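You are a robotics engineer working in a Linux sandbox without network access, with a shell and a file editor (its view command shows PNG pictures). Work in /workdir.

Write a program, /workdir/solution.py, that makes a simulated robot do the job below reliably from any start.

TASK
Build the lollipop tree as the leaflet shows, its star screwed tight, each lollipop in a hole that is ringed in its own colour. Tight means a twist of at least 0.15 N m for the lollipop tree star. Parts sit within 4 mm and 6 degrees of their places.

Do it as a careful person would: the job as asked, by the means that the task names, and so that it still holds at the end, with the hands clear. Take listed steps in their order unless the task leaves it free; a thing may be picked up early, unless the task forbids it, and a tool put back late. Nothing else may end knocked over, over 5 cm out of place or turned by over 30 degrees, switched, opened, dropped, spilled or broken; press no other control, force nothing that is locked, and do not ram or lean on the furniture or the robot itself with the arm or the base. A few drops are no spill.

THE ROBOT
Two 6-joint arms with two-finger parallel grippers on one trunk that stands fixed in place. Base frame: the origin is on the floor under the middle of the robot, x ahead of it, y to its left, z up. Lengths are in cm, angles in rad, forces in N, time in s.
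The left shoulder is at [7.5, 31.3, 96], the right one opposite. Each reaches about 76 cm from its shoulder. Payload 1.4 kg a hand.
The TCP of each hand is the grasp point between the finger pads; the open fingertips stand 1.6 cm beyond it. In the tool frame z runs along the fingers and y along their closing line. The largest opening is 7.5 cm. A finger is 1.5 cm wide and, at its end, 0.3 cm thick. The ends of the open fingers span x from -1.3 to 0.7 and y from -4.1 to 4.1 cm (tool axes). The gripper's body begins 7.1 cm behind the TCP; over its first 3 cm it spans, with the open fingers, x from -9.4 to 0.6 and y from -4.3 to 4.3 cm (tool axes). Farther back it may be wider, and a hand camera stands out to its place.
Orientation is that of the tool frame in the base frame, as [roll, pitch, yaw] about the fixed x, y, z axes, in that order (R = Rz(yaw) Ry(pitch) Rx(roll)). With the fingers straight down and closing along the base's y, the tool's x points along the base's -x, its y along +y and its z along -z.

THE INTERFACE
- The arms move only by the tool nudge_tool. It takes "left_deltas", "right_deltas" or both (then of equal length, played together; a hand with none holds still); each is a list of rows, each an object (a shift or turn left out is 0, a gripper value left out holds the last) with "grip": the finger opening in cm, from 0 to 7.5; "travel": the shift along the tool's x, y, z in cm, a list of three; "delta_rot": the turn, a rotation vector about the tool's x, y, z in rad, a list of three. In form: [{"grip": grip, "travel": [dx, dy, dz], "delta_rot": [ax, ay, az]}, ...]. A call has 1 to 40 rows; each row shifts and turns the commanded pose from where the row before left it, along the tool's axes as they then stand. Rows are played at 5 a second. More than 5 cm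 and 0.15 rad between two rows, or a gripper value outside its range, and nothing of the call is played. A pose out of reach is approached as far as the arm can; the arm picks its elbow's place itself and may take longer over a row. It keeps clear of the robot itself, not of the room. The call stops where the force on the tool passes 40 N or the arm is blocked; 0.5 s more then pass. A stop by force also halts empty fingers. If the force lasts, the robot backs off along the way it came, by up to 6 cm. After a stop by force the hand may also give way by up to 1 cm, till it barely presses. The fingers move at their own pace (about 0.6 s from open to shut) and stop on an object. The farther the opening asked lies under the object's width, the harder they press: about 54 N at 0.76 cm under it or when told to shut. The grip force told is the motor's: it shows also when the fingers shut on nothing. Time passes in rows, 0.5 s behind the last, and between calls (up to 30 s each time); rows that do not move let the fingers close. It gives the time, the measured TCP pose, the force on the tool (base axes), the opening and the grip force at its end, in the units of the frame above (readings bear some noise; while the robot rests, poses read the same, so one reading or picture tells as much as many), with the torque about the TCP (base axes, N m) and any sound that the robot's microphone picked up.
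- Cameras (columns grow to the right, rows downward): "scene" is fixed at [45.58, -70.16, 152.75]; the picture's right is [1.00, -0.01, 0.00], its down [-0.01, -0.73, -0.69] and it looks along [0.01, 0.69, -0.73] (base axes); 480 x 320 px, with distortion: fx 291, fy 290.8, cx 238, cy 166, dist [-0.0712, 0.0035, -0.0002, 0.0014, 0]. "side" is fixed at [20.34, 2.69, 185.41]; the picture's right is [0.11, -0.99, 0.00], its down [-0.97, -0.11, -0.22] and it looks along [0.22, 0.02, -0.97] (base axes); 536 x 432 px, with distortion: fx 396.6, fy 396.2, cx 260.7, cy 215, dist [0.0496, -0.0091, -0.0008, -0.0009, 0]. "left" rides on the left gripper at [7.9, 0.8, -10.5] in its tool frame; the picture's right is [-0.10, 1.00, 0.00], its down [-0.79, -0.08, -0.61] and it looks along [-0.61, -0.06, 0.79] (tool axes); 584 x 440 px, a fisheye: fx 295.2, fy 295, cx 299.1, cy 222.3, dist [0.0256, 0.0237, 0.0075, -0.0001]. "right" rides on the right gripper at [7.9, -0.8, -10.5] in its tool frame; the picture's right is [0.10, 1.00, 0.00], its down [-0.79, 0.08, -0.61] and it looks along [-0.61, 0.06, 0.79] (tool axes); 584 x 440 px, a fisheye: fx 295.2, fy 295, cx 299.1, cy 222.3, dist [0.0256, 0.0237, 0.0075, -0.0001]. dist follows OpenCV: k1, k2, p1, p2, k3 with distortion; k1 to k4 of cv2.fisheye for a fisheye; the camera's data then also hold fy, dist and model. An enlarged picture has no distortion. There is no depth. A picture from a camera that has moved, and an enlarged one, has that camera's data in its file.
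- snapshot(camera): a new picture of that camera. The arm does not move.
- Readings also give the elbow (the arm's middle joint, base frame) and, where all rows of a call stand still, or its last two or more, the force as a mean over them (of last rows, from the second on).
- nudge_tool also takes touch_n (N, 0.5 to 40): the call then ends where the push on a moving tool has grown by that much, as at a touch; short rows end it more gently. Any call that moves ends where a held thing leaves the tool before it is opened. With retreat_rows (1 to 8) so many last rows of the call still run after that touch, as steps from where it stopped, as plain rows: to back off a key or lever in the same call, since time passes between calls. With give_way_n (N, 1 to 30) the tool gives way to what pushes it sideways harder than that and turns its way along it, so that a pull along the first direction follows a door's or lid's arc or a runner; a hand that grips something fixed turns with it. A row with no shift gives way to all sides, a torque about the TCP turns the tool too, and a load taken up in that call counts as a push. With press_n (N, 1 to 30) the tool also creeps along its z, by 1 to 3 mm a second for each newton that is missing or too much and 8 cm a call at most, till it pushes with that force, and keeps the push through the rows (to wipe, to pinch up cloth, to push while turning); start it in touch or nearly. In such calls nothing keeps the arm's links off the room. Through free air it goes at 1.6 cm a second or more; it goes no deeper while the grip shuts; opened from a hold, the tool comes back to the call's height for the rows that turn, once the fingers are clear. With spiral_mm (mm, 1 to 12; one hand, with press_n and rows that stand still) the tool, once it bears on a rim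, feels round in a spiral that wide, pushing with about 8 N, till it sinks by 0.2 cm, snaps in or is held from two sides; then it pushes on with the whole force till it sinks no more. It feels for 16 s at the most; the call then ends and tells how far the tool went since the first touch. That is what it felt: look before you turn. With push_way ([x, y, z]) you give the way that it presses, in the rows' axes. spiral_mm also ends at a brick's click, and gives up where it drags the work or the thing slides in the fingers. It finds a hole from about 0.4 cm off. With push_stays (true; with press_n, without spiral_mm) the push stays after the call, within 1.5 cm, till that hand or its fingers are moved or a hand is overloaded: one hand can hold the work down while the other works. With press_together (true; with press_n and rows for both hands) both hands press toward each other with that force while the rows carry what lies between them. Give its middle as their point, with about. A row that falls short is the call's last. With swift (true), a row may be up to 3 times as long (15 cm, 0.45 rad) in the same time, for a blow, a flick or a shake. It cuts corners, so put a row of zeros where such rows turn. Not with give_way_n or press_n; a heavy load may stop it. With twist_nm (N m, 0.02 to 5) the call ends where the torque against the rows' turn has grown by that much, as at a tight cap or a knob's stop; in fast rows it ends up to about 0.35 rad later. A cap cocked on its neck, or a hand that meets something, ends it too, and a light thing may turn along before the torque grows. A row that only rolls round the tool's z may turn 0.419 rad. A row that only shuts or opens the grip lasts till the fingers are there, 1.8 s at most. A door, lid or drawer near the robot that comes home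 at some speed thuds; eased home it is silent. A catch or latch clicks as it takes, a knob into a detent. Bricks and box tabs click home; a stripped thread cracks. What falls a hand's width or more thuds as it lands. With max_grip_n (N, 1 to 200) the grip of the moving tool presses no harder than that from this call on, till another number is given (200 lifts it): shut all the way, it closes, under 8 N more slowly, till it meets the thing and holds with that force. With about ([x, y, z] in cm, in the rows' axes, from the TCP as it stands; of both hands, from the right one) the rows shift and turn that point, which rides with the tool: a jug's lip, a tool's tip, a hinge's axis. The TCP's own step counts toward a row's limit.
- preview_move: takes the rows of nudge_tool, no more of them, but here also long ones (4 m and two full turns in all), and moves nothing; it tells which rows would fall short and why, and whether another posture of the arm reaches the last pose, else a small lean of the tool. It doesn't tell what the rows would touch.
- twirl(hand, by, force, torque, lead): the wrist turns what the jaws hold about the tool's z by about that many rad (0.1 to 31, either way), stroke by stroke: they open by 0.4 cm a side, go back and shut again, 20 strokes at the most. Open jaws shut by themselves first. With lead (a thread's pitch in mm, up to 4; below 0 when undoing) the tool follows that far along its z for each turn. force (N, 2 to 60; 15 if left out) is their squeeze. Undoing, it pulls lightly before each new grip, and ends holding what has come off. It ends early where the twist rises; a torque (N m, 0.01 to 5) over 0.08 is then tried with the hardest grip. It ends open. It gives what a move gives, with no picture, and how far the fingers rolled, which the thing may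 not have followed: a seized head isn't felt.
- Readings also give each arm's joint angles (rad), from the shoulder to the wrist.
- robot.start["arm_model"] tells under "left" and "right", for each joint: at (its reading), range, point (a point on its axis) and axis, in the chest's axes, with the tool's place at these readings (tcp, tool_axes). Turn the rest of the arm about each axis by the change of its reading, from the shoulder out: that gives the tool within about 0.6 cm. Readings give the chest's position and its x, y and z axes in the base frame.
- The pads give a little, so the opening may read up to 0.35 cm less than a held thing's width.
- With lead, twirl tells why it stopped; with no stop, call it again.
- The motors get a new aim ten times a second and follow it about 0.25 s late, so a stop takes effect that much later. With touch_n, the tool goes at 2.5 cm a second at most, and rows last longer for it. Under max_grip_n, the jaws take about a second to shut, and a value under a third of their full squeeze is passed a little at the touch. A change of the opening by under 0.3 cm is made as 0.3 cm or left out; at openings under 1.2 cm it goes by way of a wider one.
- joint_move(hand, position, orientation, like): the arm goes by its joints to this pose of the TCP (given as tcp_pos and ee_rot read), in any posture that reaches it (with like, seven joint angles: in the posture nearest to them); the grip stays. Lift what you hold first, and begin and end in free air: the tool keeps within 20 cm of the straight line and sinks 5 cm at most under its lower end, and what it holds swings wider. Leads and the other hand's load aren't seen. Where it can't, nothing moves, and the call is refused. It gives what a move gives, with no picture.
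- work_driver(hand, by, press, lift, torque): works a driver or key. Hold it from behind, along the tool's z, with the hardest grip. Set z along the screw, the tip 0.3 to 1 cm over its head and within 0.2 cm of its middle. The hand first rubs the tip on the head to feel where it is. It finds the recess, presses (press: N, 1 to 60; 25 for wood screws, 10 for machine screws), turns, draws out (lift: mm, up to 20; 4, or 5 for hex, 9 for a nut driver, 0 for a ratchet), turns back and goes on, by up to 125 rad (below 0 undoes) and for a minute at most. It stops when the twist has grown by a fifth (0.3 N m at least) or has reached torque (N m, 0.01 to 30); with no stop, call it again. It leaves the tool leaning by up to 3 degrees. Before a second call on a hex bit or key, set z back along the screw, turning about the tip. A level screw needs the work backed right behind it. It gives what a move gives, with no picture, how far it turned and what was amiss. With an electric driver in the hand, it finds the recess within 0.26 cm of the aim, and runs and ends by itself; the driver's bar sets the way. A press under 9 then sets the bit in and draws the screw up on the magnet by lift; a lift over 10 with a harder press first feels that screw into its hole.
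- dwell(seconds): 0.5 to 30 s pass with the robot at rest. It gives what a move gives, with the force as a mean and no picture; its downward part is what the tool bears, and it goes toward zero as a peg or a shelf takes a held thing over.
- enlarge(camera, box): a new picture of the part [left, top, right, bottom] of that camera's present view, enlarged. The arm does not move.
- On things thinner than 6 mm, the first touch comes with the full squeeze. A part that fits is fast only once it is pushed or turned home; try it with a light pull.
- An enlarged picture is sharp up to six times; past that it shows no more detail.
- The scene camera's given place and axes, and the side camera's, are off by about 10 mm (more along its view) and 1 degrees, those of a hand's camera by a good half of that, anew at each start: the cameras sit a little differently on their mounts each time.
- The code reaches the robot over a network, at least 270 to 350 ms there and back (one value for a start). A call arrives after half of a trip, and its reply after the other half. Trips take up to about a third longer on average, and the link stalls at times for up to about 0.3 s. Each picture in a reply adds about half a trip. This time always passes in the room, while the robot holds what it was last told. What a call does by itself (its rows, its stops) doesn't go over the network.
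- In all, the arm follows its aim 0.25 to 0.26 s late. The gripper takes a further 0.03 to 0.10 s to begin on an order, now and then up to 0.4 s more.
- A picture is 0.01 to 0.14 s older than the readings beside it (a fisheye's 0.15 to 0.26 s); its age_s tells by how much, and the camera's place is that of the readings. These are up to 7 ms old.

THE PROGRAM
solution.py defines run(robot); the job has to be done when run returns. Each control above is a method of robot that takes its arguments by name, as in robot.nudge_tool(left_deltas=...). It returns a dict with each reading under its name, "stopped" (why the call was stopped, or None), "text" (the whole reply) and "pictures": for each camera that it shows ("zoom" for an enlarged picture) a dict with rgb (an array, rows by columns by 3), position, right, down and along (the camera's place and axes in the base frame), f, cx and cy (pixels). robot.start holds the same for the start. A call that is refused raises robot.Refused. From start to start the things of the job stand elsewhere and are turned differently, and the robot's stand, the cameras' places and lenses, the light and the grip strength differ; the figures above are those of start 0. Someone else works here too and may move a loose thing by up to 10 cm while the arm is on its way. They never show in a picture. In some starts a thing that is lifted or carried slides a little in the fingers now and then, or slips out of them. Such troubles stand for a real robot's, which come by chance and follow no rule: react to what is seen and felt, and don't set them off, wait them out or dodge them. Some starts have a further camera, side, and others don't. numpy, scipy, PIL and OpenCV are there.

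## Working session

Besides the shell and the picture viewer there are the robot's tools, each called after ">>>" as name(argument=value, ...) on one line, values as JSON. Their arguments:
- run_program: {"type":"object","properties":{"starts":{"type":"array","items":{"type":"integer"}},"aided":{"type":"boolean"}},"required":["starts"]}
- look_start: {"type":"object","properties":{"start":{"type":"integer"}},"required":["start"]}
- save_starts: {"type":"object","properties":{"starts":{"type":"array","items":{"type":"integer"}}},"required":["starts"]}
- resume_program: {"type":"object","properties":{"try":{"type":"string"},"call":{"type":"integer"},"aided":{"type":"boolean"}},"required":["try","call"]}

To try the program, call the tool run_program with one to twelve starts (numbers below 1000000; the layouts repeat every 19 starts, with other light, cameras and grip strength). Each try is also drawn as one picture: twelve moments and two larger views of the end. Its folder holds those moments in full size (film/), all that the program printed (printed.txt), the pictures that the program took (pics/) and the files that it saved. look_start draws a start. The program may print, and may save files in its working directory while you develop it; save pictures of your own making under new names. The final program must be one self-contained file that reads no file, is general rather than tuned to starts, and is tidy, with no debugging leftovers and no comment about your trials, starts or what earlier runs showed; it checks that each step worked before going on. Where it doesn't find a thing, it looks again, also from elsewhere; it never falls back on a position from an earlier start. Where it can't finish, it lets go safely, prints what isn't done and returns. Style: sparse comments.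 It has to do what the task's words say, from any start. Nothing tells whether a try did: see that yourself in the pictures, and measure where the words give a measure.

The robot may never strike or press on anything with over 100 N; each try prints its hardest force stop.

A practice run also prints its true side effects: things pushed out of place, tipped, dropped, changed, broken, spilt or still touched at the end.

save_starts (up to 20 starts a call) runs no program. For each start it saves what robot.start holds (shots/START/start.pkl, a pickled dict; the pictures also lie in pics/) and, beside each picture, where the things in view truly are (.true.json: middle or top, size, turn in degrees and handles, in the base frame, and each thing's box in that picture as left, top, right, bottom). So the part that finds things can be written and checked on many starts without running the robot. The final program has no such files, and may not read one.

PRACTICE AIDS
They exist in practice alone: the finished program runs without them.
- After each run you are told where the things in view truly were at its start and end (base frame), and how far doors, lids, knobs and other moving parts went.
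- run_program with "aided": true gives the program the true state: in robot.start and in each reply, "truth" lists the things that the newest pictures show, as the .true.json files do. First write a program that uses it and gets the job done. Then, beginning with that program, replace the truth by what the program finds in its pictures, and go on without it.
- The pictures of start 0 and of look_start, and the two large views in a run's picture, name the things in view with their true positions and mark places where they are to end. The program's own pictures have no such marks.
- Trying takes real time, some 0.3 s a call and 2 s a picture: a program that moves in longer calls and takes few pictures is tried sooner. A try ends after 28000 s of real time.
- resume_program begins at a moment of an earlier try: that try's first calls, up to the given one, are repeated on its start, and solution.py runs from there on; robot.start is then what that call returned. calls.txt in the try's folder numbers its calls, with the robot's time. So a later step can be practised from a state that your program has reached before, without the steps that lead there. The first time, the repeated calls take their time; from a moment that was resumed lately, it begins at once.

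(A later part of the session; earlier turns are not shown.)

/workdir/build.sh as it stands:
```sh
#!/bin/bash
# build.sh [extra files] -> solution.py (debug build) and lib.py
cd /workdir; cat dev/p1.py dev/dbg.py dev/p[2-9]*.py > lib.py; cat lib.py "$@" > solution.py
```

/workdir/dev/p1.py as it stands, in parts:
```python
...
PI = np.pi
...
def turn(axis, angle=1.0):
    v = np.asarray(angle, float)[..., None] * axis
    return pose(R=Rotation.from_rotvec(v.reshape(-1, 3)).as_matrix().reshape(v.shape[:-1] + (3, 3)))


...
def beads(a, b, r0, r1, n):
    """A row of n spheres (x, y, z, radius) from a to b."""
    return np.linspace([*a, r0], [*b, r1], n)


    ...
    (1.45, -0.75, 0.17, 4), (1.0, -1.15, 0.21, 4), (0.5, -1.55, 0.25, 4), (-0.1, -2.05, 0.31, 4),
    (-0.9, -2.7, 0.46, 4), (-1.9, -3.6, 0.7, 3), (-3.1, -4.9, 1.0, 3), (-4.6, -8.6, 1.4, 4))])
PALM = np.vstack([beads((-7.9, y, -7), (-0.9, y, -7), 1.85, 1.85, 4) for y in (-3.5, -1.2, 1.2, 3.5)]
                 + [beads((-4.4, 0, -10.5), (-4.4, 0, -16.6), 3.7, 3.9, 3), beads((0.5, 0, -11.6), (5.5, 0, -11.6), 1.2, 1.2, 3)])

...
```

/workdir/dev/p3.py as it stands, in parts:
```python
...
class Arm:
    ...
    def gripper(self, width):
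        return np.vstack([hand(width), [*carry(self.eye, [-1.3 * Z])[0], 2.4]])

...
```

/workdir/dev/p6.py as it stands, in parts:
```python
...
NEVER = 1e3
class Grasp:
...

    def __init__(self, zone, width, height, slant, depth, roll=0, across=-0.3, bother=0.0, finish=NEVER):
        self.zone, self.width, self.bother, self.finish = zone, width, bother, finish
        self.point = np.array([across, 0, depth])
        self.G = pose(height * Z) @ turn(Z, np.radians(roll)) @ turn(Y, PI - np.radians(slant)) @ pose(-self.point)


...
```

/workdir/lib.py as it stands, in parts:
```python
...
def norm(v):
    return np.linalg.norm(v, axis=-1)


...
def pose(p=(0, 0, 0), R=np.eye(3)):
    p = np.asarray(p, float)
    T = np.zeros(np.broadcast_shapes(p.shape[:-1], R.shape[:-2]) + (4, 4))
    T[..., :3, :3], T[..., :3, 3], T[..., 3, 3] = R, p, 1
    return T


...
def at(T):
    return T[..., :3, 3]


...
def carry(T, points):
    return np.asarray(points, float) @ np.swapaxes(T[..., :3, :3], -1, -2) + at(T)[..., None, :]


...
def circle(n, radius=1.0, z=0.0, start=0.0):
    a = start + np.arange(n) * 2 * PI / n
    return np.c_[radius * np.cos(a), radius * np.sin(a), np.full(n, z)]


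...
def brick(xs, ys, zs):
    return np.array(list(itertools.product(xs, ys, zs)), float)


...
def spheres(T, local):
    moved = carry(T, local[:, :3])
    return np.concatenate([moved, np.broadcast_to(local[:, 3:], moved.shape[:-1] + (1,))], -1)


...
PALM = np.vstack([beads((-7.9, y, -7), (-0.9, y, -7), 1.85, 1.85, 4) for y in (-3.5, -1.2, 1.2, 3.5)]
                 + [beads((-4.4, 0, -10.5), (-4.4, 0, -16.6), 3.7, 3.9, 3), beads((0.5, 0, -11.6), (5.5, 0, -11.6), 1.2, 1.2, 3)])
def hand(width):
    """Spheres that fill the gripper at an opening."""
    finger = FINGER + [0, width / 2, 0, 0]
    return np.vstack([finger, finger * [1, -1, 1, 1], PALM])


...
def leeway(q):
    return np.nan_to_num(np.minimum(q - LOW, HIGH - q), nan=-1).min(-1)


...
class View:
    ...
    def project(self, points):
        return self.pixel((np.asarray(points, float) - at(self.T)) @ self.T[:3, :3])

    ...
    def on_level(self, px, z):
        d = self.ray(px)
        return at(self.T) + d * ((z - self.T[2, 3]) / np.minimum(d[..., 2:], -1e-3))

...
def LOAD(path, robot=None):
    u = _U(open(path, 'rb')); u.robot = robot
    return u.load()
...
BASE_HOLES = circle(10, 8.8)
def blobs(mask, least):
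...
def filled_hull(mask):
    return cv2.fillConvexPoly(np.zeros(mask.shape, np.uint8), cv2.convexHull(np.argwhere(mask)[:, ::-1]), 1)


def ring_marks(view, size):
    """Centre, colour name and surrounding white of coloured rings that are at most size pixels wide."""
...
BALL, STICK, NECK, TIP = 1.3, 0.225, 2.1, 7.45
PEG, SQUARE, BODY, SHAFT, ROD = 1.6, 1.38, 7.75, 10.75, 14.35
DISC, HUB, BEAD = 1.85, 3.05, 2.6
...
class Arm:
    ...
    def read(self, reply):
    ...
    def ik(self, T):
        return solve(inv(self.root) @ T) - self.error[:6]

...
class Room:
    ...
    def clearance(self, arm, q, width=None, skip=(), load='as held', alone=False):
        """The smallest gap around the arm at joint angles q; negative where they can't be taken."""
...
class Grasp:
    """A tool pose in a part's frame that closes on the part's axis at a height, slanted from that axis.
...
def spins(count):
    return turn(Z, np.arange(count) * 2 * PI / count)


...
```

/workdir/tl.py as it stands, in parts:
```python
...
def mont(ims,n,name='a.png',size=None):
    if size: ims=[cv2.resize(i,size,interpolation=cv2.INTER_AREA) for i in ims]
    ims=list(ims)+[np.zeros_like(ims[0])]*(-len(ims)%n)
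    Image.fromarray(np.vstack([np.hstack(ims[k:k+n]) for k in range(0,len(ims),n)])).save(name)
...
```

```bash
cd /workdir; export OMP_NUM_THREADS=1 OPENBLAS_NUM_THREADS=1
cat > t1.py <<'E'
exec(open('tl.py').read())
for s in map(int,sys.argv[1:]):
    t,tr=LOAD(f'st/{s}.pkl');t.__class__=Planner
    print('SET',s,at(t.base))
    for x in t.things:
        if x.kind!='lollipop': x.T=t.base@pose({'trunk':0,'tier':BODY,'bead':BODY+HUB,'star':BODY+HUB+BEAD-.9}[x.kind]*Z)
    x=t.things[5];t.things=t.things[:4]
    for h in (0,):
        P=t.base@pose(BASE_HOLES[h]+(TIP-2)*Z)
        for al in range(-80,81,10):
            g=Grasp('ball',2.56,0,al,.5);row=[]
            for arm in t.arms:
                T=P@spins(72)@g.G
                st=[(0,0,3.2),(0,3,3.2),(1.6,0,2.6),(3.2,0,2.6)]
                q=np.array([arm.ik(pose(z*Z)@T@pose(-b*Z)) for z,b,w in st])
                lee=leeway(q).min(0);cl=np.min([t.clearance(arm,k,w,(),None,True) for k,(z,b,w) in zip(q,st)],0)
                k=np.argmax(np.minimum(lee*10,cl))
                row.append(f'{arm.name} n {np.sum((lee>.03)&(cl>0.2)):2d} yaw {np.degrees(np.arctan2(T[k,1,2],T[k,0,2])):5.0f} lee {lee[k]:5.2f} cl {cl[k]:5.2f} q3 {q[-1,k,2]:5.2f}')
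            print(h,al,row)
E
python t1.py 0 2 14
```

```text
SET 0 [48.53  3.17 77.54]
0 -80 ['left n  0 yaw   -94 lee -0.10 cl -9.00 q3  1.08', 'right n  0 yaw   -29 lee -0.42 cl -9.00 q3  0.98']
0 -70 ['left n  0 yaw   -94 lee  0.18 cl -0.69 q3  0.90', 'right n  0 yaw    96 lee  0.04 cl -0.69 q3  0.69']
0 -60 ['left n  1 yaw   -94 lee  0.26 cl  0.41 q3  0.79', 'right n  1 yaw    96 lee  0.16 cl  0.41 q3  0.39']
0 -50 ['left n  0 yaw   -94 lee  0.28 cl  0.12 q3  0.68', 'right n  0 yaw    91 lee  0.08 cl -0.24 q3  0.68']
0 -40 ['left n  0 yaw   -94 lee  0.28 cl -0.15 q3  0.49', 'right n  0 yaw    86 lee  0.00 cl -0.97 q3  0.72']
0 -30 ['left n  0 yaw   -89 lee  0.16 cl -0.90 q3  0.60', 'right n  0 yaw   -14 lee -0.23 cl -9.00 q3  0.66']
0 -20 ['left n  0 yaw   -84 lee  0.04 cl -0.91 q3  0.44', 'right n  0 yaw    -4 lee -0.42 cl -9.00 q3  0.43']
0 -10 ['left n  0 yaw   -64 lee -0.36 cl -9.00 q3  0.49', 'right n  0 yaw  -179 lee -1.00 cl -9.00 q3   nan']
0 0 ['left n  0 yaw     1 lee -1.00 cl -9.00 q3   nan', 'right n  0 yaw     1 lee -1.00 cl -9.00 q3   nan']
0 10 ['left n  0 yaw     1 lee -1.00 cl -9.00 q3   nan', 'right n  0 yaw     1 lee -1.00 cl -9.00 q3   nan']
0 20 ['left n  0 yaw     1 lee -1.00 cl -9.00 q3   nan', 'right n  0 yaw     1 lee -1.00 cl -9.00 q3   nan']
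0 30 ['left n  0 yaw   -14 lee  0.78 cl -0.78 q3  0.85', 'right n  0 yaw     1 lee -1.00 cl -9.00 q3   nan']
0 40 ['left n  0 yaw   -84 lee  0.53 cl -1.23 q3  0.59', 'right n  0 yaw    21 lee  0.92 cl -1.35 q3  0.96']
0 50 ['left n  0 yaw   -89 lee  0.64 cl -0.60 q3  0.73', 'right n  0 yaw    86 lee  0.47 cl -0.97 q3  0.51']
0 60 ['left n  0 yaw   -94 lee  0.49 cl -0.25 q3  0.69', 'right n  0 yaw    91 lee  0.57 cl -0.52 q3  0.66']
0 70 ['left n  0 yaw   -94 lee  0.31 cl -0.06 q3  0.90', 'right n  0 yaw    96 lee  0.36 cl -0.06 q3  0.64']
0 80 ['left n  0 yaw   -94 lee  0.14 cl -1.35 q3  1.13', 'right n  0 yaw    96 lee  0.20 cl -0.72 q3  0.97']
SET 2 [53.9  -4.22 77.37]
0 -80 ['left n  0 yaw   -87 lee -0.64 cl -9.00 q3  0.73', 'right n  0 yaw   -37 lee -0.47 cl -9.00 q3  0.97']
0 -70 ['left n  0 yaw   -87 lee -0.33 cl -9.00 q3  0.53', 'right n  0 yaw   -37 lee -0.15 cl -9.00 q3  0.78']
0 -60 ['left n  0 yaw   -82 lee -0.29 cl -9.00 q3  0.67', 'right n  0 yaw    83 lee  0.01 cl -0.44 q3  0.69']
0 -50 ['left n  0 yaw   -77 lee -0.30 cl -9.00 q3  0.67', 'right n  0 yaw    83 lee  0.08 cl -0.69 q3  0.33']
0 -40 ['left n  0 yaw   -72 lee -0.34 cl -9.00 q3  0.50', 'right n  0 yaw   -27 lee -0.14 cl -9.00 q3  0.72']
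0 -30 ['left n  0 yaw   -57 lee -0.60 cl -9.00 q3  0.50', 'right n  0 yaw   -22 lee -0.22 cl -9.00 q3  0.55']
0 -20 ['left n  0 yaw   178 lee -1.00 cl -9.00 q3   nan', 'right n  0 yaw    -7 lee -0.52 cl -9.00 q3  0.46']
0 -10 ['left n  0 yaw   178 lee -1.00 cl -9.00 q3   nan', 'right n  0 yaw   178 lee -1.00 cl -9.00 q3   nan']
0 0 ['left n  0 yaw    -2 lee -1.00 cl -9.00 q3   nan', 'right n  0 yaw    -2 lee -1.00 cl -9.00 q3   nan']
0 10 ['left n  0 yaw    -2 lee -1.00 cl -9.00 q3   nan', 'right n  0 yaw    -2 lee -1.00 cl -9.00 q3   nan']
0 20 ['left n  0 yaw    -2 lee -1.00 cl -9.00 q3   nan', 'right n  0 yaw    -2 lee -1.00 cl -9.00 q3   nan']
0 30 ['left n  0 yaw    -2 lee -1.00 cl -9.00 q3   nan', 'right n  0 yaw    -2 lee -1.00 cl -9.00 q3   nan']
0 40 ['left n  0 yaw    -2 lee -1.00 cl -9.00 q3   nan', 'right n  0 yaw    18 lee  0.85 cl -1.35 q3  0.89']
0 50 ['left n  0 yaw   -62 lee  0.45 cl -1.93 q3  0.49', 'right n  0 yaw    73 lee  0.53 cl -1.74 q3  0.57']
0 60 ['left n  0 yaw   -77 lee  0.44 cl -1.58 q3  0.48', 'right n  0 yaw    78 lee  0.58 cl -1.14 q3  0.76']
0 70 ['left n  0 yaw   -82 lee  0.52 cl -1.25 q3  0.70', 'right n  0 yaw    83 lee  0.37 cl -0.83 q3  0.80']
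0 80 ['left n  0 yaw   -77 lee  0.51 cl -1.44 q3  1.09', 'right n  0 yaw    73 lee  0.39 cl -1.59 q3  1.34']
SET 14 [46.87  8.29 77.84]
0 -80 ['left n  0 yaw   -93 lee  0.12 cl -1.86 q3  1.05', 'right n  0 yaw   -23 lee -0.33 cl -9.00 q3  0.82']
0 -70 ['left n  0 yaw   -93 lee  0.30 cl -0.69 q3  0.99', 'right n  0 yaw   -23 lee -0.04 cl -9.00 q3  0.57']
0 -60 ['left n  1 yaw   -93 lee  0.42 cl  0.41 q3  0.97', 'right n  0 yaw   -18 lee -0.05 cl -9.00 q3  0.77']
0 -50 ['left n  1 yaw   -98 lee  0.27 cl  0.45 q3  0.60', 'right n  0 yaw   -18 lee  0.02 cl -3.92 q3  0.50']
0 -40 ['left n  1 yaw   -98 lee  0.29 cl  0.20 q3  0.58', 'right n  0 yaw   -13 lee -0.05 cl -9.00 q3  0.53']
0 -30 ['left n  0 yaw   -98 lee  0.25 cl -0.18 q3  0.48', 'right n  0 yaw    -3 lee -0.24 cl -9.00 q3  0.60']
0 -20 ['left n  0 yaw   -93 lee  0.31 cl -0.72 q3  0.62', 'right n  0 yaw    12 lee -0.52 cl -9.00 q3  0.34']
0 -10 ['left n  0 yaw   -88 lee  0.18 cl -0.76 q3  0.51', 'right n  0 yaw  -178 lee -1.00 cl -9.00 q3   nan']
0 0 ['left n  0 yaw   117 lee -0.33 cl -9.00 q3  0.43', 'right n  0 yaw     2 lee -1.00 cl -9.00 q3   nan']
0 10 ['left n  0 yaw     2 lee -1.00 cl -9.00 q3   nan', 'right n  0 yaw     2 lee -1.00 cl -9.00 q3   nan']
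0 20 ['left n  0 yaw    17 lee  0.42 cl  0.05 q3  0.54', 'right n  0 yaw     2 lee -1.00 cl -9.00 q3   nan']
0 30 ['left n  0 yaw   -13 lee  1.01 cl -0.78 q3  1.21', 'right n  0 yaw     2 lee -1.00 cl -9.00 q3   nan']
0 40 ['left n  0 yaw   -93 lee  0.42 cl -0.61 q3  0.65', 'right n  0 yaw    22 lee  0.67 cl -1.35 q3  0.71']
0 50 ['left n  0 yaw   -98 lee  0.27 cl -0.18 q3  0.50', 'right n  0 yaw    87 lee  0.22 cl -0.97 q3  0.26']
0 60 ['left n  0 yaw   -98 lee  0.24 cl  0.04 q3  0.58', 'right n  0 yaw    92 lee  0.60 cl -0.52 q3  0.64']
0 70 ['left n  0 yaw   -93 lee  0.30 cl -0.09 q3  1.02', 'right n  0 yaw    97 lee  0.43 cl -0.15 q3  0.71']
0 80 ['left n  0 yaw   -93 lee  0.12 cl -1.50 q3  1.13', 'right n  0 yaw    77 lee  0.66 cl -1.74 q3  1.46']
```

```bash
cd /workdir; export OMP_NUM_THREADS=1 OPENBLAS_NUM_THREADS=1
cat > t1.py <<'E'
exec(open('tl.py').read())
A,V=LOAD('runs/013_start14/G.pkl')[:2]
print([(v[0],v[1].rgb.shape,len(v)) for v in V]); print(V[0][2:], A[0].__dict__.keys())
mont([v[1].rgb for v in V],4,size=(380,380))
E
python t1.py; cat dev/e2.py | head -40
```

```text
[('trunk', (584, 584, 3), 2), ('trunk', (584, 584, 3), 2), ('trunk', (584, 584, 3), 2), ('trunk', (584, 584, 3), 2), ('tier', (584, 584, 3), 2), ('tier', (584, 584, 3), 2), ('tier', (584, 584, 3), 2), ('lolly', (584, 584, 3), 2), ('lolly', (584, 584, 3), 2), ('lolly', (584, 584, 3), 2), ('ring', (584, 584, 3), 2), ('ring', (584, 584, 3), 2), ('square', (584, 584, 3), 2), ('square', (584, 584, 3), 2), ('bead', (584, 584, 3), 2), ('bead', (584, 584, 3), 2), ('bead', (584, 584, 3), 2), ('star', (584, 584, 3), 2), ('star', (584, 584, 3), 2), ('star', (584, 584, 3), 2), ('star', (584, 584, 3), 2), ('rack', (584, 584, 3), 2), ('rack', (584, 584, 3), 2), ('hand', (584, 584, 3), 4), ('tip', (584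, 584, 3), 3), ('hand', (584, 584, 3), 4), ('tip', (584, 584, 3), 3), ('hand', (584, 584, 3), 4), ('tip', (584, 584, 3), 3)]
() dict_keys(['robot', 'name', 'shoulder', 'side', 'error', 'white', 'reading', 'q', 'width', 'force', 'torque', 'stopped', 'aim', 'mount', 'lens', 'load'])
def run(robot):
    robot=Spy(robot);rng=np.random.default_rng(1)
    A,V,tr,B=LOAD('/workdir/cal/cal14.pkl',robot);L,R=A
    for a in A:a.read(robot.start);a.robot=robot
    W=B@pose([-48,-7,-77.2]);out=[]
    home=lambda a:np.array([a.side*.3,-.3,2.1,1.2,0,0])
    def look(a,P,n,dist,tag,m,zmin=87.):
        N=8000
        d=unit(np.c_[rng.uniform(-1.6,1,N),rng.uniform(-1.6,1.6,N),np.ones(N)]);c=P+d*dist
        T=frame(c,-d)@turn(Z,rng.uniform(-PI,PI,N))@turn(X,-.3)@inv(a.eye)
        q=a.ik(T);H=carry(T,[[0,4,1.6],[0,-4,1.6],[-9.4,6,-7],[-9.4,-6,-7],[9,0,-9]])
        good=(leeway(q)>.05)&(H[...,2].min(1)>zmin)&(H[...,0].max(1)<B[0,3]+9)&(at(T)[:,0]>20)&(at(T)[:,1]*a.side>-8)
        if not good.any(): return look(a,P,n,dist+2,tag,m,zmin)
        q=q[good];d=d[good];pick=[np.argmax(d[:,2])]
        while len(pick)<n: pick.append(np.argmax(norm(d[:,None]-d[pick]).min(1)))
        for g in q[pick]:
            path=np.linspace(a.q,g,8)[1:]
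            for k in range(6):
                while carry(a.fk(path[k]),[[0,4,1.6],[0,-4,1.6],[-9.4,6,-7],[-9.4,-6,-7],[9,0,-9]])[:,2].min()<zmin: path[k,1:3]-=.02
            a.play(path);out.append((tag,a.zoom(P,m)));SAVE('G',(A,out))
    P=lambda p:carry(W,[p])[0]
    look(L,P([39.4,37.8,76.4]),4,24,'trunk',9);look(L,P([32.4,46.1,76.4]),3,24,'tier',7);look(L,P([47.6,39,76.2]),3,24,'lolly',5.5)
    look(L,P([39.2,7,77.2]),2,24,'ring',2.5);look(L,P([48,7,77.2]),2,24,'square',2.5);L.play([home(L)])
    look(R,P([38,-11,76.2]),3,24,'bead',3);look(R,np.array([42.,-31.5,77]),4,24,'star',5);look(R,P([49.6,-11.5,79.3]),2,26,'rack',6,88);R.play([home(R)])
    # the left hand seen by the right camera
    for k,roll in enumerate((0,1.5,-1.5)):
        T=frame([36,8,98],[.55,-.35,-.75],[-.6,.3,-.6])@turn(Z,roll);q=L.ik(T);LOG(q)
        L.play([q]);L.grip(3)
        if k==0:
            N=8000;Pc=carry(L.T,[[-3,0,-6]])[0]
            d=unit(np.c_[rng.uniform(-.8,.4,N),-np.ones(N),rng.uniform(-.3,.6,N)]);T=frame(Pc+d*33,-d)@turn(Z,rng.uniform(-PI,PI,N))@turn(X,-.3)@inv(R.eye)
            q=R.ik(T);s=np.abs(d@axis(L.T,1))*(leeway(q)>.05)*(at(T)[:,2]>92);R.play([q[np.argmax(s)]])
        out.append(('hand',R.zoom(carry(L.T,[[-3,0,-8]]),15),L.T,L.links(L.q)));out.append(('tip',R.zoom(carry(L.T,[[-1,0,-1]]),4),L.T))
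    SAVE('G',(A,out))
```

View /workdir/a.png

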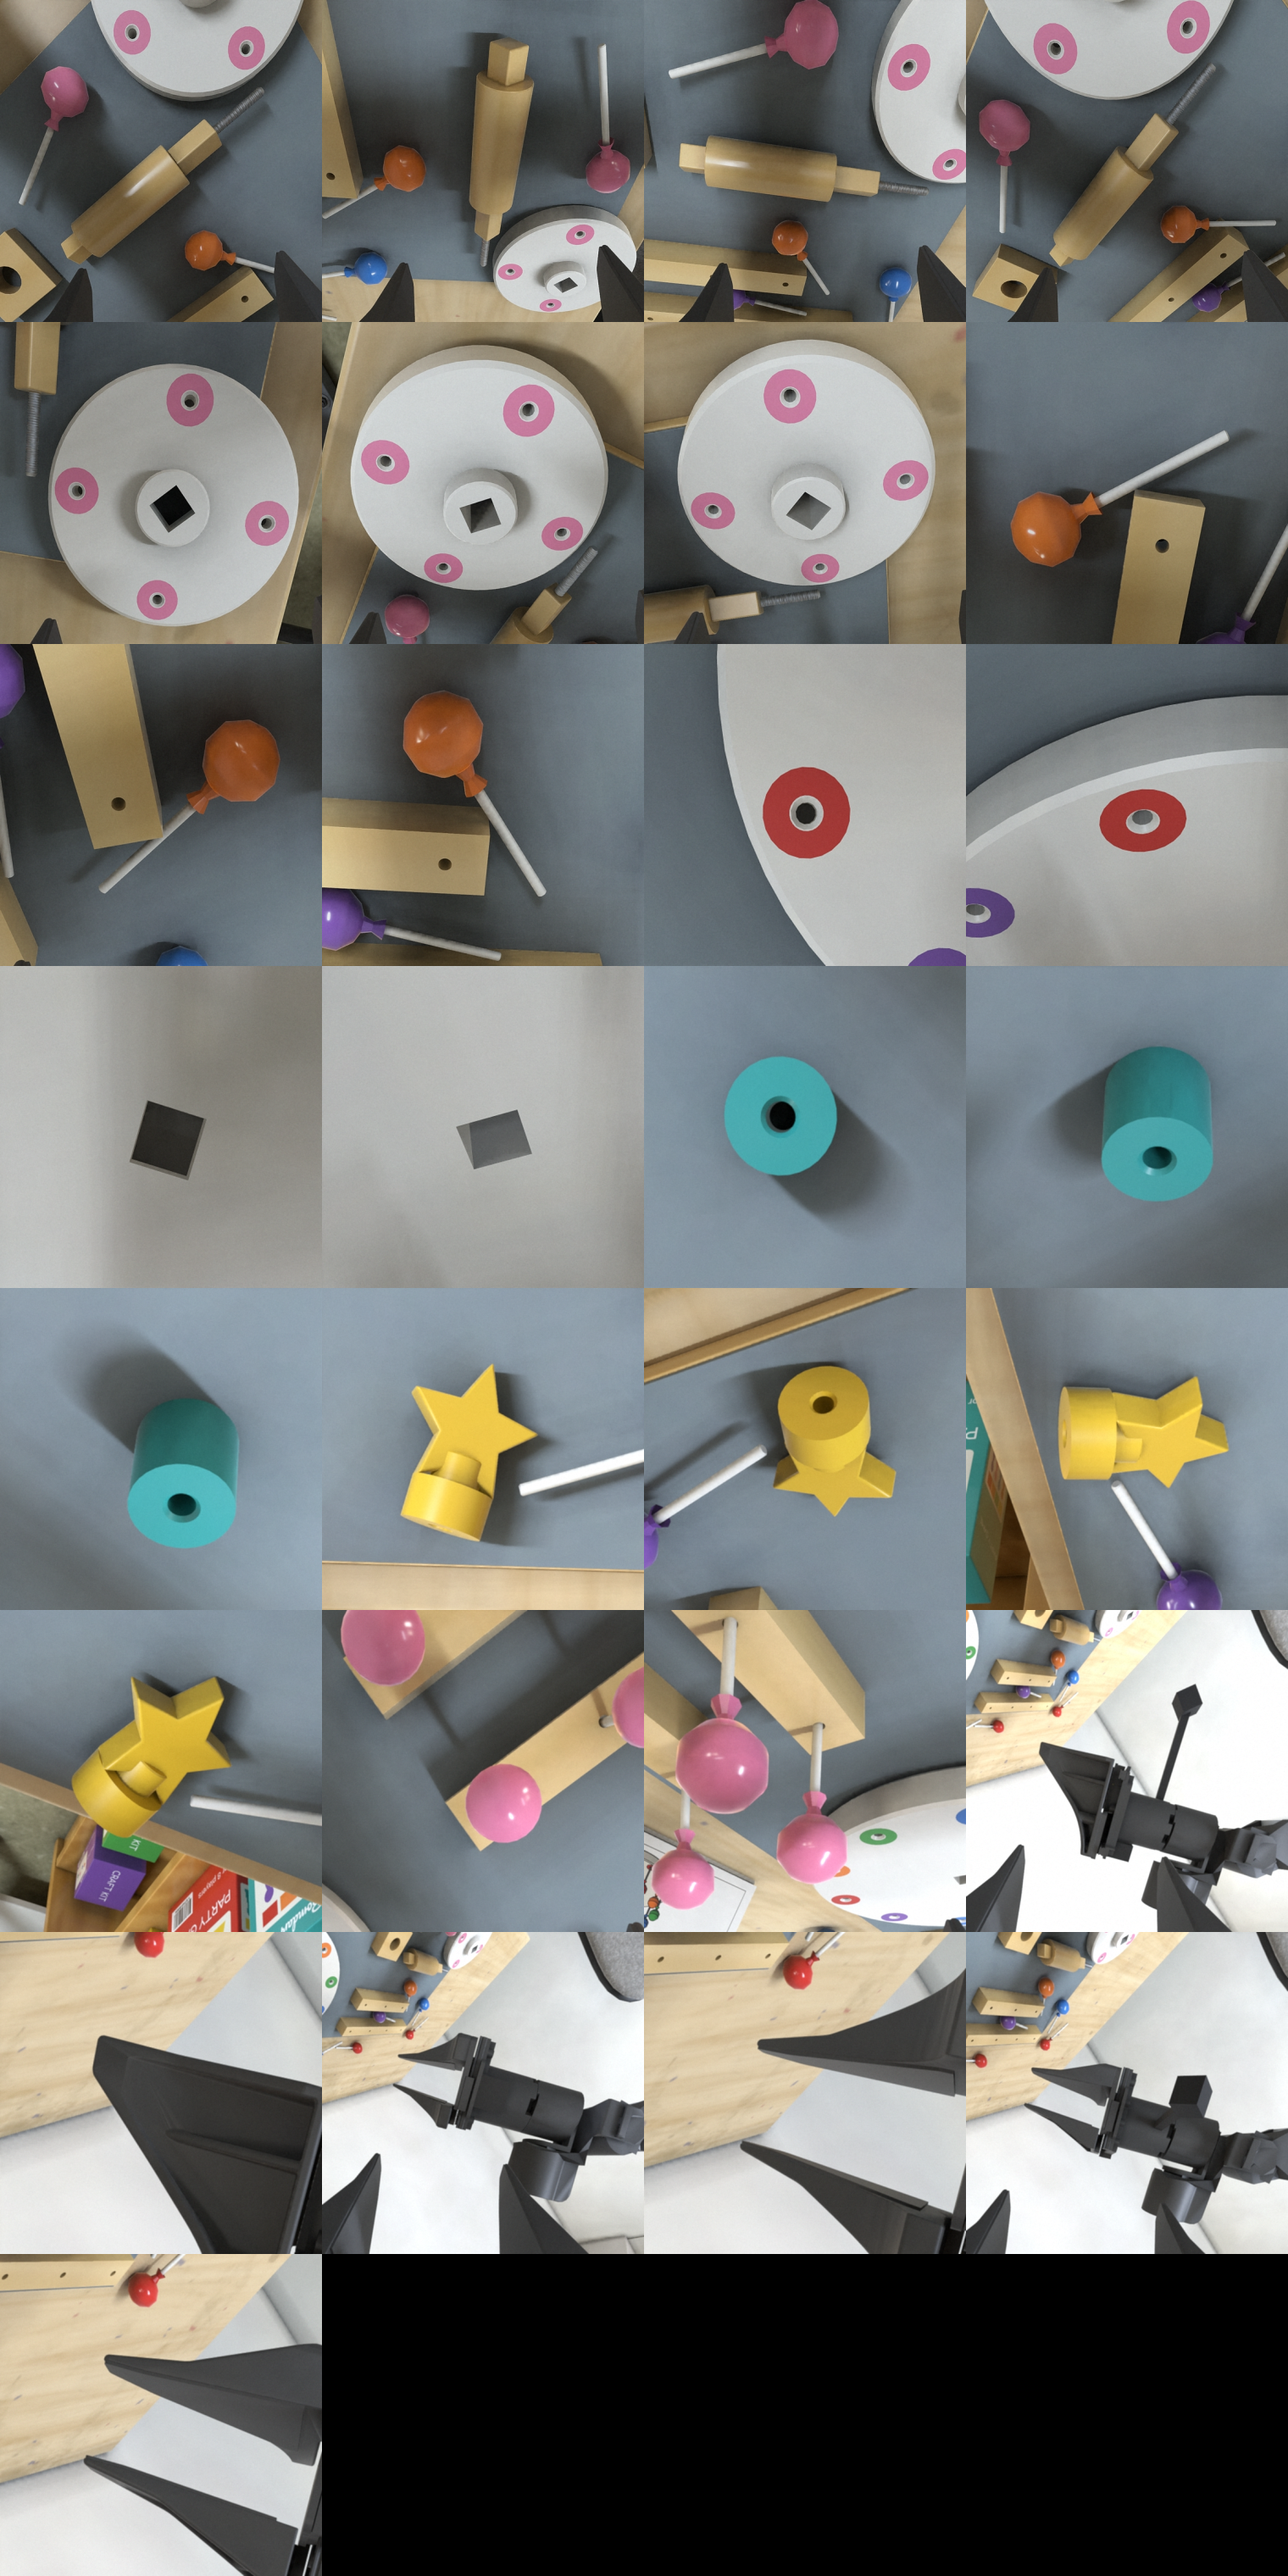

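```bash
cd /workdir; export OMP_NUM_THREADS=1 OPENBLAS_NUM_THREADS=1
cat > t1.py <<'E'
exec(open('tl.py').read())
A,V=LOAD('runs/013_start14/G.pkl')[:2]
ims=[]
for tag,v,T,*r in V[-6::2]:
    c=v.project(carry(T,[[-3,0,-5]]))[0];s=2
    im=cv2.resize((255*(v.rgb/255.)**.55).astype(np.uint8),None,fx=s,fy=s)
    B=brick([-9.4,.6],[-4.8,4.8],[-7.6,-5]);P=(v.project(carry(T,B))*s).astype(int)
    for i in range(8):
        for j in range(i):
            if (B[i]!=B[j]).sum()==1: cv2.line(im,tuple(P[i].tolist()),tuple(P[j].tolist()),(255,0,0),1)
    for b in spheres(T,hand(3)[:-len(PALM)]): cv2.circle(im,tuple((v.project(b[:3])*s).astype(int).tolist()),int(s*v.f[0]*b[3]/norm(b[:3]-at(v.T))),(0,200,0),1)
    x,y=(c*s).astype(int);ims.append(im[y-260:y+260,x-260:x+260])
mont(ims,3)
E
python t1.py
```

```text
(no output)
```

View /workdir/a.png

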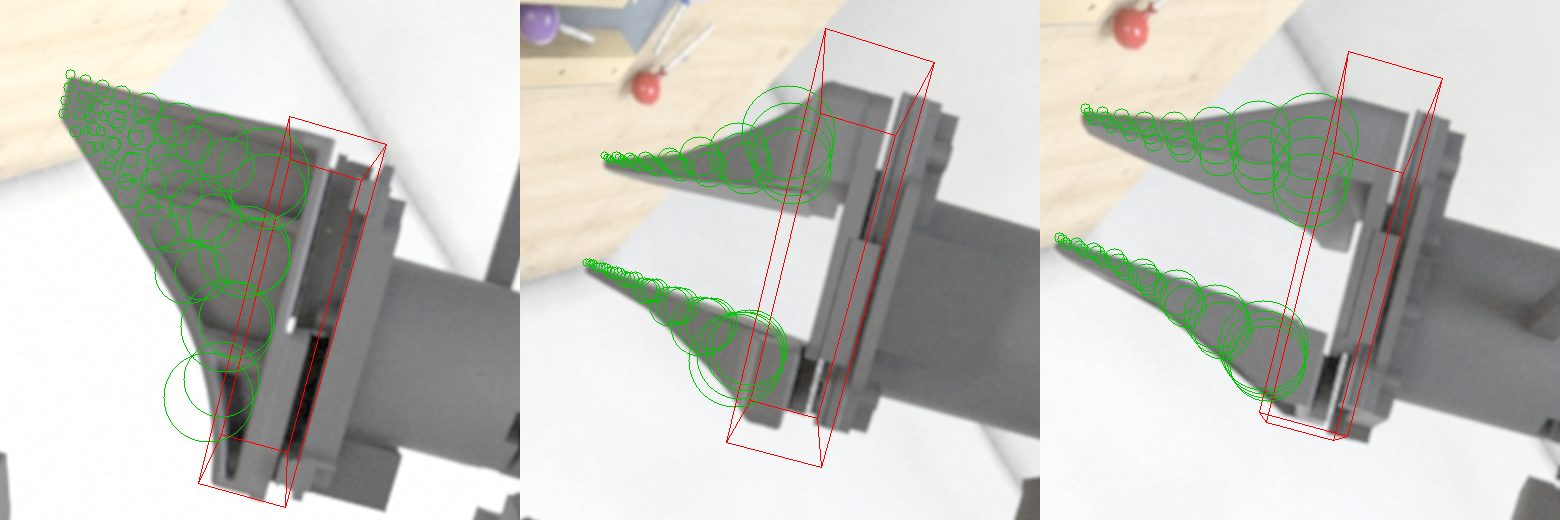

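```bash
cd /workdir; export OMP_NUM_THREADS=1 OPENBLAS_NUM_THREADS=1
python - <<'E'
s=open('dev/p1.py').read()
s=s.replace("(-3.1, -4.9, 1.0, 3), (-4.6, -8.6, 1.4, 4))])","(-3.1, -4.9, 0.95, 3), (-4.5, -6.3, 1.25, 3), (-6, -9.3, 1.35, 5))])")
s=s.replace("""PALM = np.vstack([beads((-7.9, y, -7), (-0.9, y, -7), 1.85, 1.85, 4) for y in (-3.5, -1.2, 1.2, 3.5)]
""","""PALM = np.vstack([beads((-8.3, y, -8), (-0.5, y, -8), 1.2, 1.2, n) for y, n in ((-3.2, 5), (-1.1, 2), (1.1, 2), (3.2, 5))]
""")
s=s.replace("beads((-4.4, 0, -10.5), (-4.4, 0, -16.6), 3.7, 3.9, 3), beads((0.5, 0, -11.6), (5.5, 0, -11.6), 1.2, 1.2, 3)])","beads((-4.4, 0, -10.5), (-4.4, 0, -16.6), 3.7, 3.7, 3), beads((0.5, 0, -11.6), (5.5, 0, -11.6), 1, 1, 3), [[-8.2, 0, -10.2, 1.5]]])")
open('dev/p1.py','w').write(s)
s=open('dev/p3.py').read()
s=s.replace("[-1.3 * Z])[0], 2.4]","[-1.3 * Z])[0], 2.2]")
open('dev/p3.py','w').write(s)
s=open('dev/p6.py').read()
s=s.replace("roll=0, across=-0.3, bother=0.0, finish=NEVER):","roll=0, across=-0.3, skew=0, bother=0.0, finish=NEVER):")
s=s.replace("@ turn(Z, np.radians(roll)) @ turn(Y, PI","@ turn(Z, np.radians(roll)) @ turn(X, np.radians(skew)) @ turn(Y, PI")
open('dev/p6.py','w').write(s)
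E
./build.sh
cat > t1.py <<'E'
exec(open('tl.py').read())
for s in map(int,sys.argv[1:]):
    t,tr=LOAD(f'st/{s}.pkl');t.__class__=Planner
    print('SET',s,at(t.base))
    for x in t.things:
        if x.kind!='lollipop': x.T=t.base@pose({'trunk':0,'tier':BODY,'bead':BODY+HUB,'star':BODY+HUB+BEAD-.9}[x.kind]*Z)
    x=t.things[5];t.things=t.things[:4]
    for h in (0,1,9):
        P=t.base@pose(BASE_HOLES[h]+(TIP-2)*Z);res=[]
        for al,sk in itertools.product(range(-30,81,10),range(-45,46,15)):
            g=Grasp('ball',2.56,0,al,.85,skew=sk,across=-.1)
            for arm in t.arms:
                T=P@spins(72)@g.G
                st=[(0,0,3.2),(0,3,3.2),(1.6,0,2.6),(3.2,0,2.6)]
                q=np.array([arm.ik(pose(z*Z)@T@pose(-b*Z)) for z,b,w in st])
                lee=leeway(q).min(0);cl=np.min([t.clearance(arm,k,w,(),None,True) for k,(z,b,w) in zip(q,st)],0)
                sc=np.minimum(lee*8,cl);k=np.argmax(sc)
                res.append((sc[k],f'{arm.name} al {al} sk {sk} yaw {np.degrees(np.arctan2(T[k,1,2],T[k,0,2])):5.0f} lee {lee[k]:5.2f} cl {cl[k]:5.2f} q3 {q[-1,k,2]:5.2f} camz {(T[k]@arm.eye)[2,3]-t.base[2,3]:.0f}',sk))
        res.sort(reverse=True)
        for r in res[:3]+[r for r in res if r[2]==0][:1]: print('  ',h,r[1])
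E
python t1.py 0 2 14
```

```text
SET 0 [48.53  3.17 77.54]
   0 left al 0 sk -45 yaw   -79 lee  0.59 cl  1.92 q3  0.63 camz 13
   0 left al -10 sk -45 yaw   -83 lee  0.29 cl  1.75 q3  0.33 camz 14
   0 right al 0 sk 45 yaw    76 lee  0.30 cl  1.59 q3  0.34 camz 13
   0 left al 70 sk 0 yaw   -94 lee  0.31 cl  0.20 q3  0.89 camz 2
   1 left al -10 sk -30 yaw   -73 lee  0.63 cl  2.05 q3  0.91 camz 16
   1 left al 0 sk -45 yaw   -54 lee  1.00 cl  2.05 q3  1.56 camz 13
   1 left al 0 sk -30 yaw   -54 lee  0.89 cl  2.05 q3  1.21 camz 15
   1 left al 60 sk 0 yaw   -99 lee  0.14 cl  1.08 q3  0.57 camz 4
   9 right al -10 sk 30 yaw    76 lee  0.42 cl  2.05 q3  0.53 camz 15
   9 right al 0 sk 45 yaw    56 lee  1.04 cl  2.05 q3  1.40 camz 13
   9 right al 0 sk 30 yaw    56 lee  0.73 cl  2.05 q3  0.96 camz 15
   9 right al 60 sk 0 yaw    96 lee  0.49 cl  1.03 q3  0.71 camz 5
SET 2 [53.9  -4.22 77.37]
   0 right al 0 sk 45 yaw    63 lee  0.47 cl  1.23 q3  0.51 camz 13
   0 right al -30 sk 45 yaw    73 lee  0.43 cl  0.88 q3  0.47 camz 15
   0 right al -20 sk 45 yaw    66 lee  0.69 cl  0.69 q3  0.73 camz 14
   0 right al 70 sk 0 yaw    83 lee  0.36 cl -0.43 q3  0.80 camz 2
   1 left al 0 sk -45 yaw   -57 lee  0.89 cl  2.05 q3  0.93 camz 13
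   1 left al -10 sk -45 yaw   -66 lee  0.66 cl  1.99 q3  0.70 camz 14
   1 left al -20 sk -45 yaw   -69 lee  0.68 cl  1.78 q3  0.72 camz 14
   1 left al 60 sk 0 yaw   -82 lee  0.60 cl  0.71 q3  0.76 camz 4
   9 right al 0 sk 45 yaw    53 lee  0.97 cl  2.05 q3  1.18 camz 13
   9 right al 0 sk 30 yaw    53 lee  0.58 cl  2.05 q3  0.62 camz 15
   9 right al -10 sk 45 yaw    67 lee  0.78 cl  2.05 q3  0.82 camz 14
   9 right al -30 sk 0 yaw    78 lee  0.12 cl  0.94 q3  0.64 camz 19
SET 14 [46.87  8.29 77.84]
   0 left al 0 sk -45 yaw   -83 lee  0.63 cl  2.02 q3  0.72 camz 13
   0 left al -10 sk -45 yaw   -87 lee  0.44 cl  1.84 q3  0.48 camz 14
   0 left al 0 sk -30 yaw   -78 lee  0.38 cl  1.68 q3  0.42 camz 15
   0 left al 70 sk 0 yaw   -93 lee  0.30 cl  0.20 q3  1.00 camz 2
   1 left al -10 sk -30 yaw   -73 lee  0.74 cl  2.05 q3  1.12 camz 16
   1 left al 0 sk -45 yaw   -53 lee  0.95 cl  2.05 q3  1.68 camz 13
   1 left al 0 sk -30 yaw   -53 lee  0.99 cl  2.05 q3  1.38 camz 15
   1 left al -10 sk 0 yaw  -103 lee  0.22 cl  1.21 q3  0.65 camz 18
   9 right al -10 sk 30 yaw    76 lee  0.44 cl  2.05 q3  0.48 camz 17
   9 right al 0 sk 45 yaw    57 lee  0.85 cl  2.05 q3  1.37 camz 14
   9 right al 0 sk 30 yaw    57 lee  0.78 cl  2.05 q3  0.90 camz 16
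   9 right al 60 sk 0 yaw   102 lee  0.28 cl  1.08 q3  0.32 camz 4
```

```bash
cd /workdir; export OMP_NUM_THREADS=1 OPENBLAS_NUM_THREADS=1
cat > t1.py <<'E'
exec(open('tl.py').read())
A,V=LOAD('runs/013_start14/G.pkl')[:2]
for tag,v,*r in V:
    if tag in('tier','ring'):
        m=ring_marks(v,150);ink=np.ptp(v.smooth/cv2.morphologyEx(v.smooth,cv2.MORPH_CLOSE,np.ones((171,171),np.uint8)),axis=-1)
        out=[];C=[]
        for w,b in blobs(ink>.5*np.percentile(ink[ink>.2],60),1500):
            h=filled_hull(b);p=np.argwhere((h>0)&~ndimage.binary_erosion(h))[:,::-1]+[w[1].start,w[0].start]
            P=v.on_level(p,76.9 if tag=='tier' else 77.5);c=P.mean(0);C.append(c);out.append((round(norm(P-c).mean()+.5*norm(c-at(v.T))/v.f[0],3),round(norm(P-c).std(),3)))
        print(tag,out,norm(np.array(C)-np.mean(C,0)))
E
python t1.py
```

```text
tier [(np.float64(1.075), np.float64(0.011)), (np.float64(1.067), np.float64(0.01)), (np.float64(1.068), np.float64(0.012)), (np.float64(1.063), np.float64(0.01))] [4.68 4.68 4.68 4.67]
tier [(np.float64(1.07), np.float64(0.017)), (np.float64(1.081), np.float64(0.018)), (np.float64(1.069), np.float64(0.017)), (np.float64(1.085), np.float64(0.018))] [4.72 4.68 4.67 4.74]
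tier [(np.float64(1.073), np.float64(0.018)), (np.float64(1.064), np.float64(0.016)), (np.float64(1.076), np.float64(0.016)), (np.float64(1.066), np.float64(0.015))] [4.66 4.68 4.69 4.66]
ring [(np.float64(1.069), np.float64(0.007))] [0.]
ring [(np.float64(1.071), np.float64(0.016))] [0.]
```

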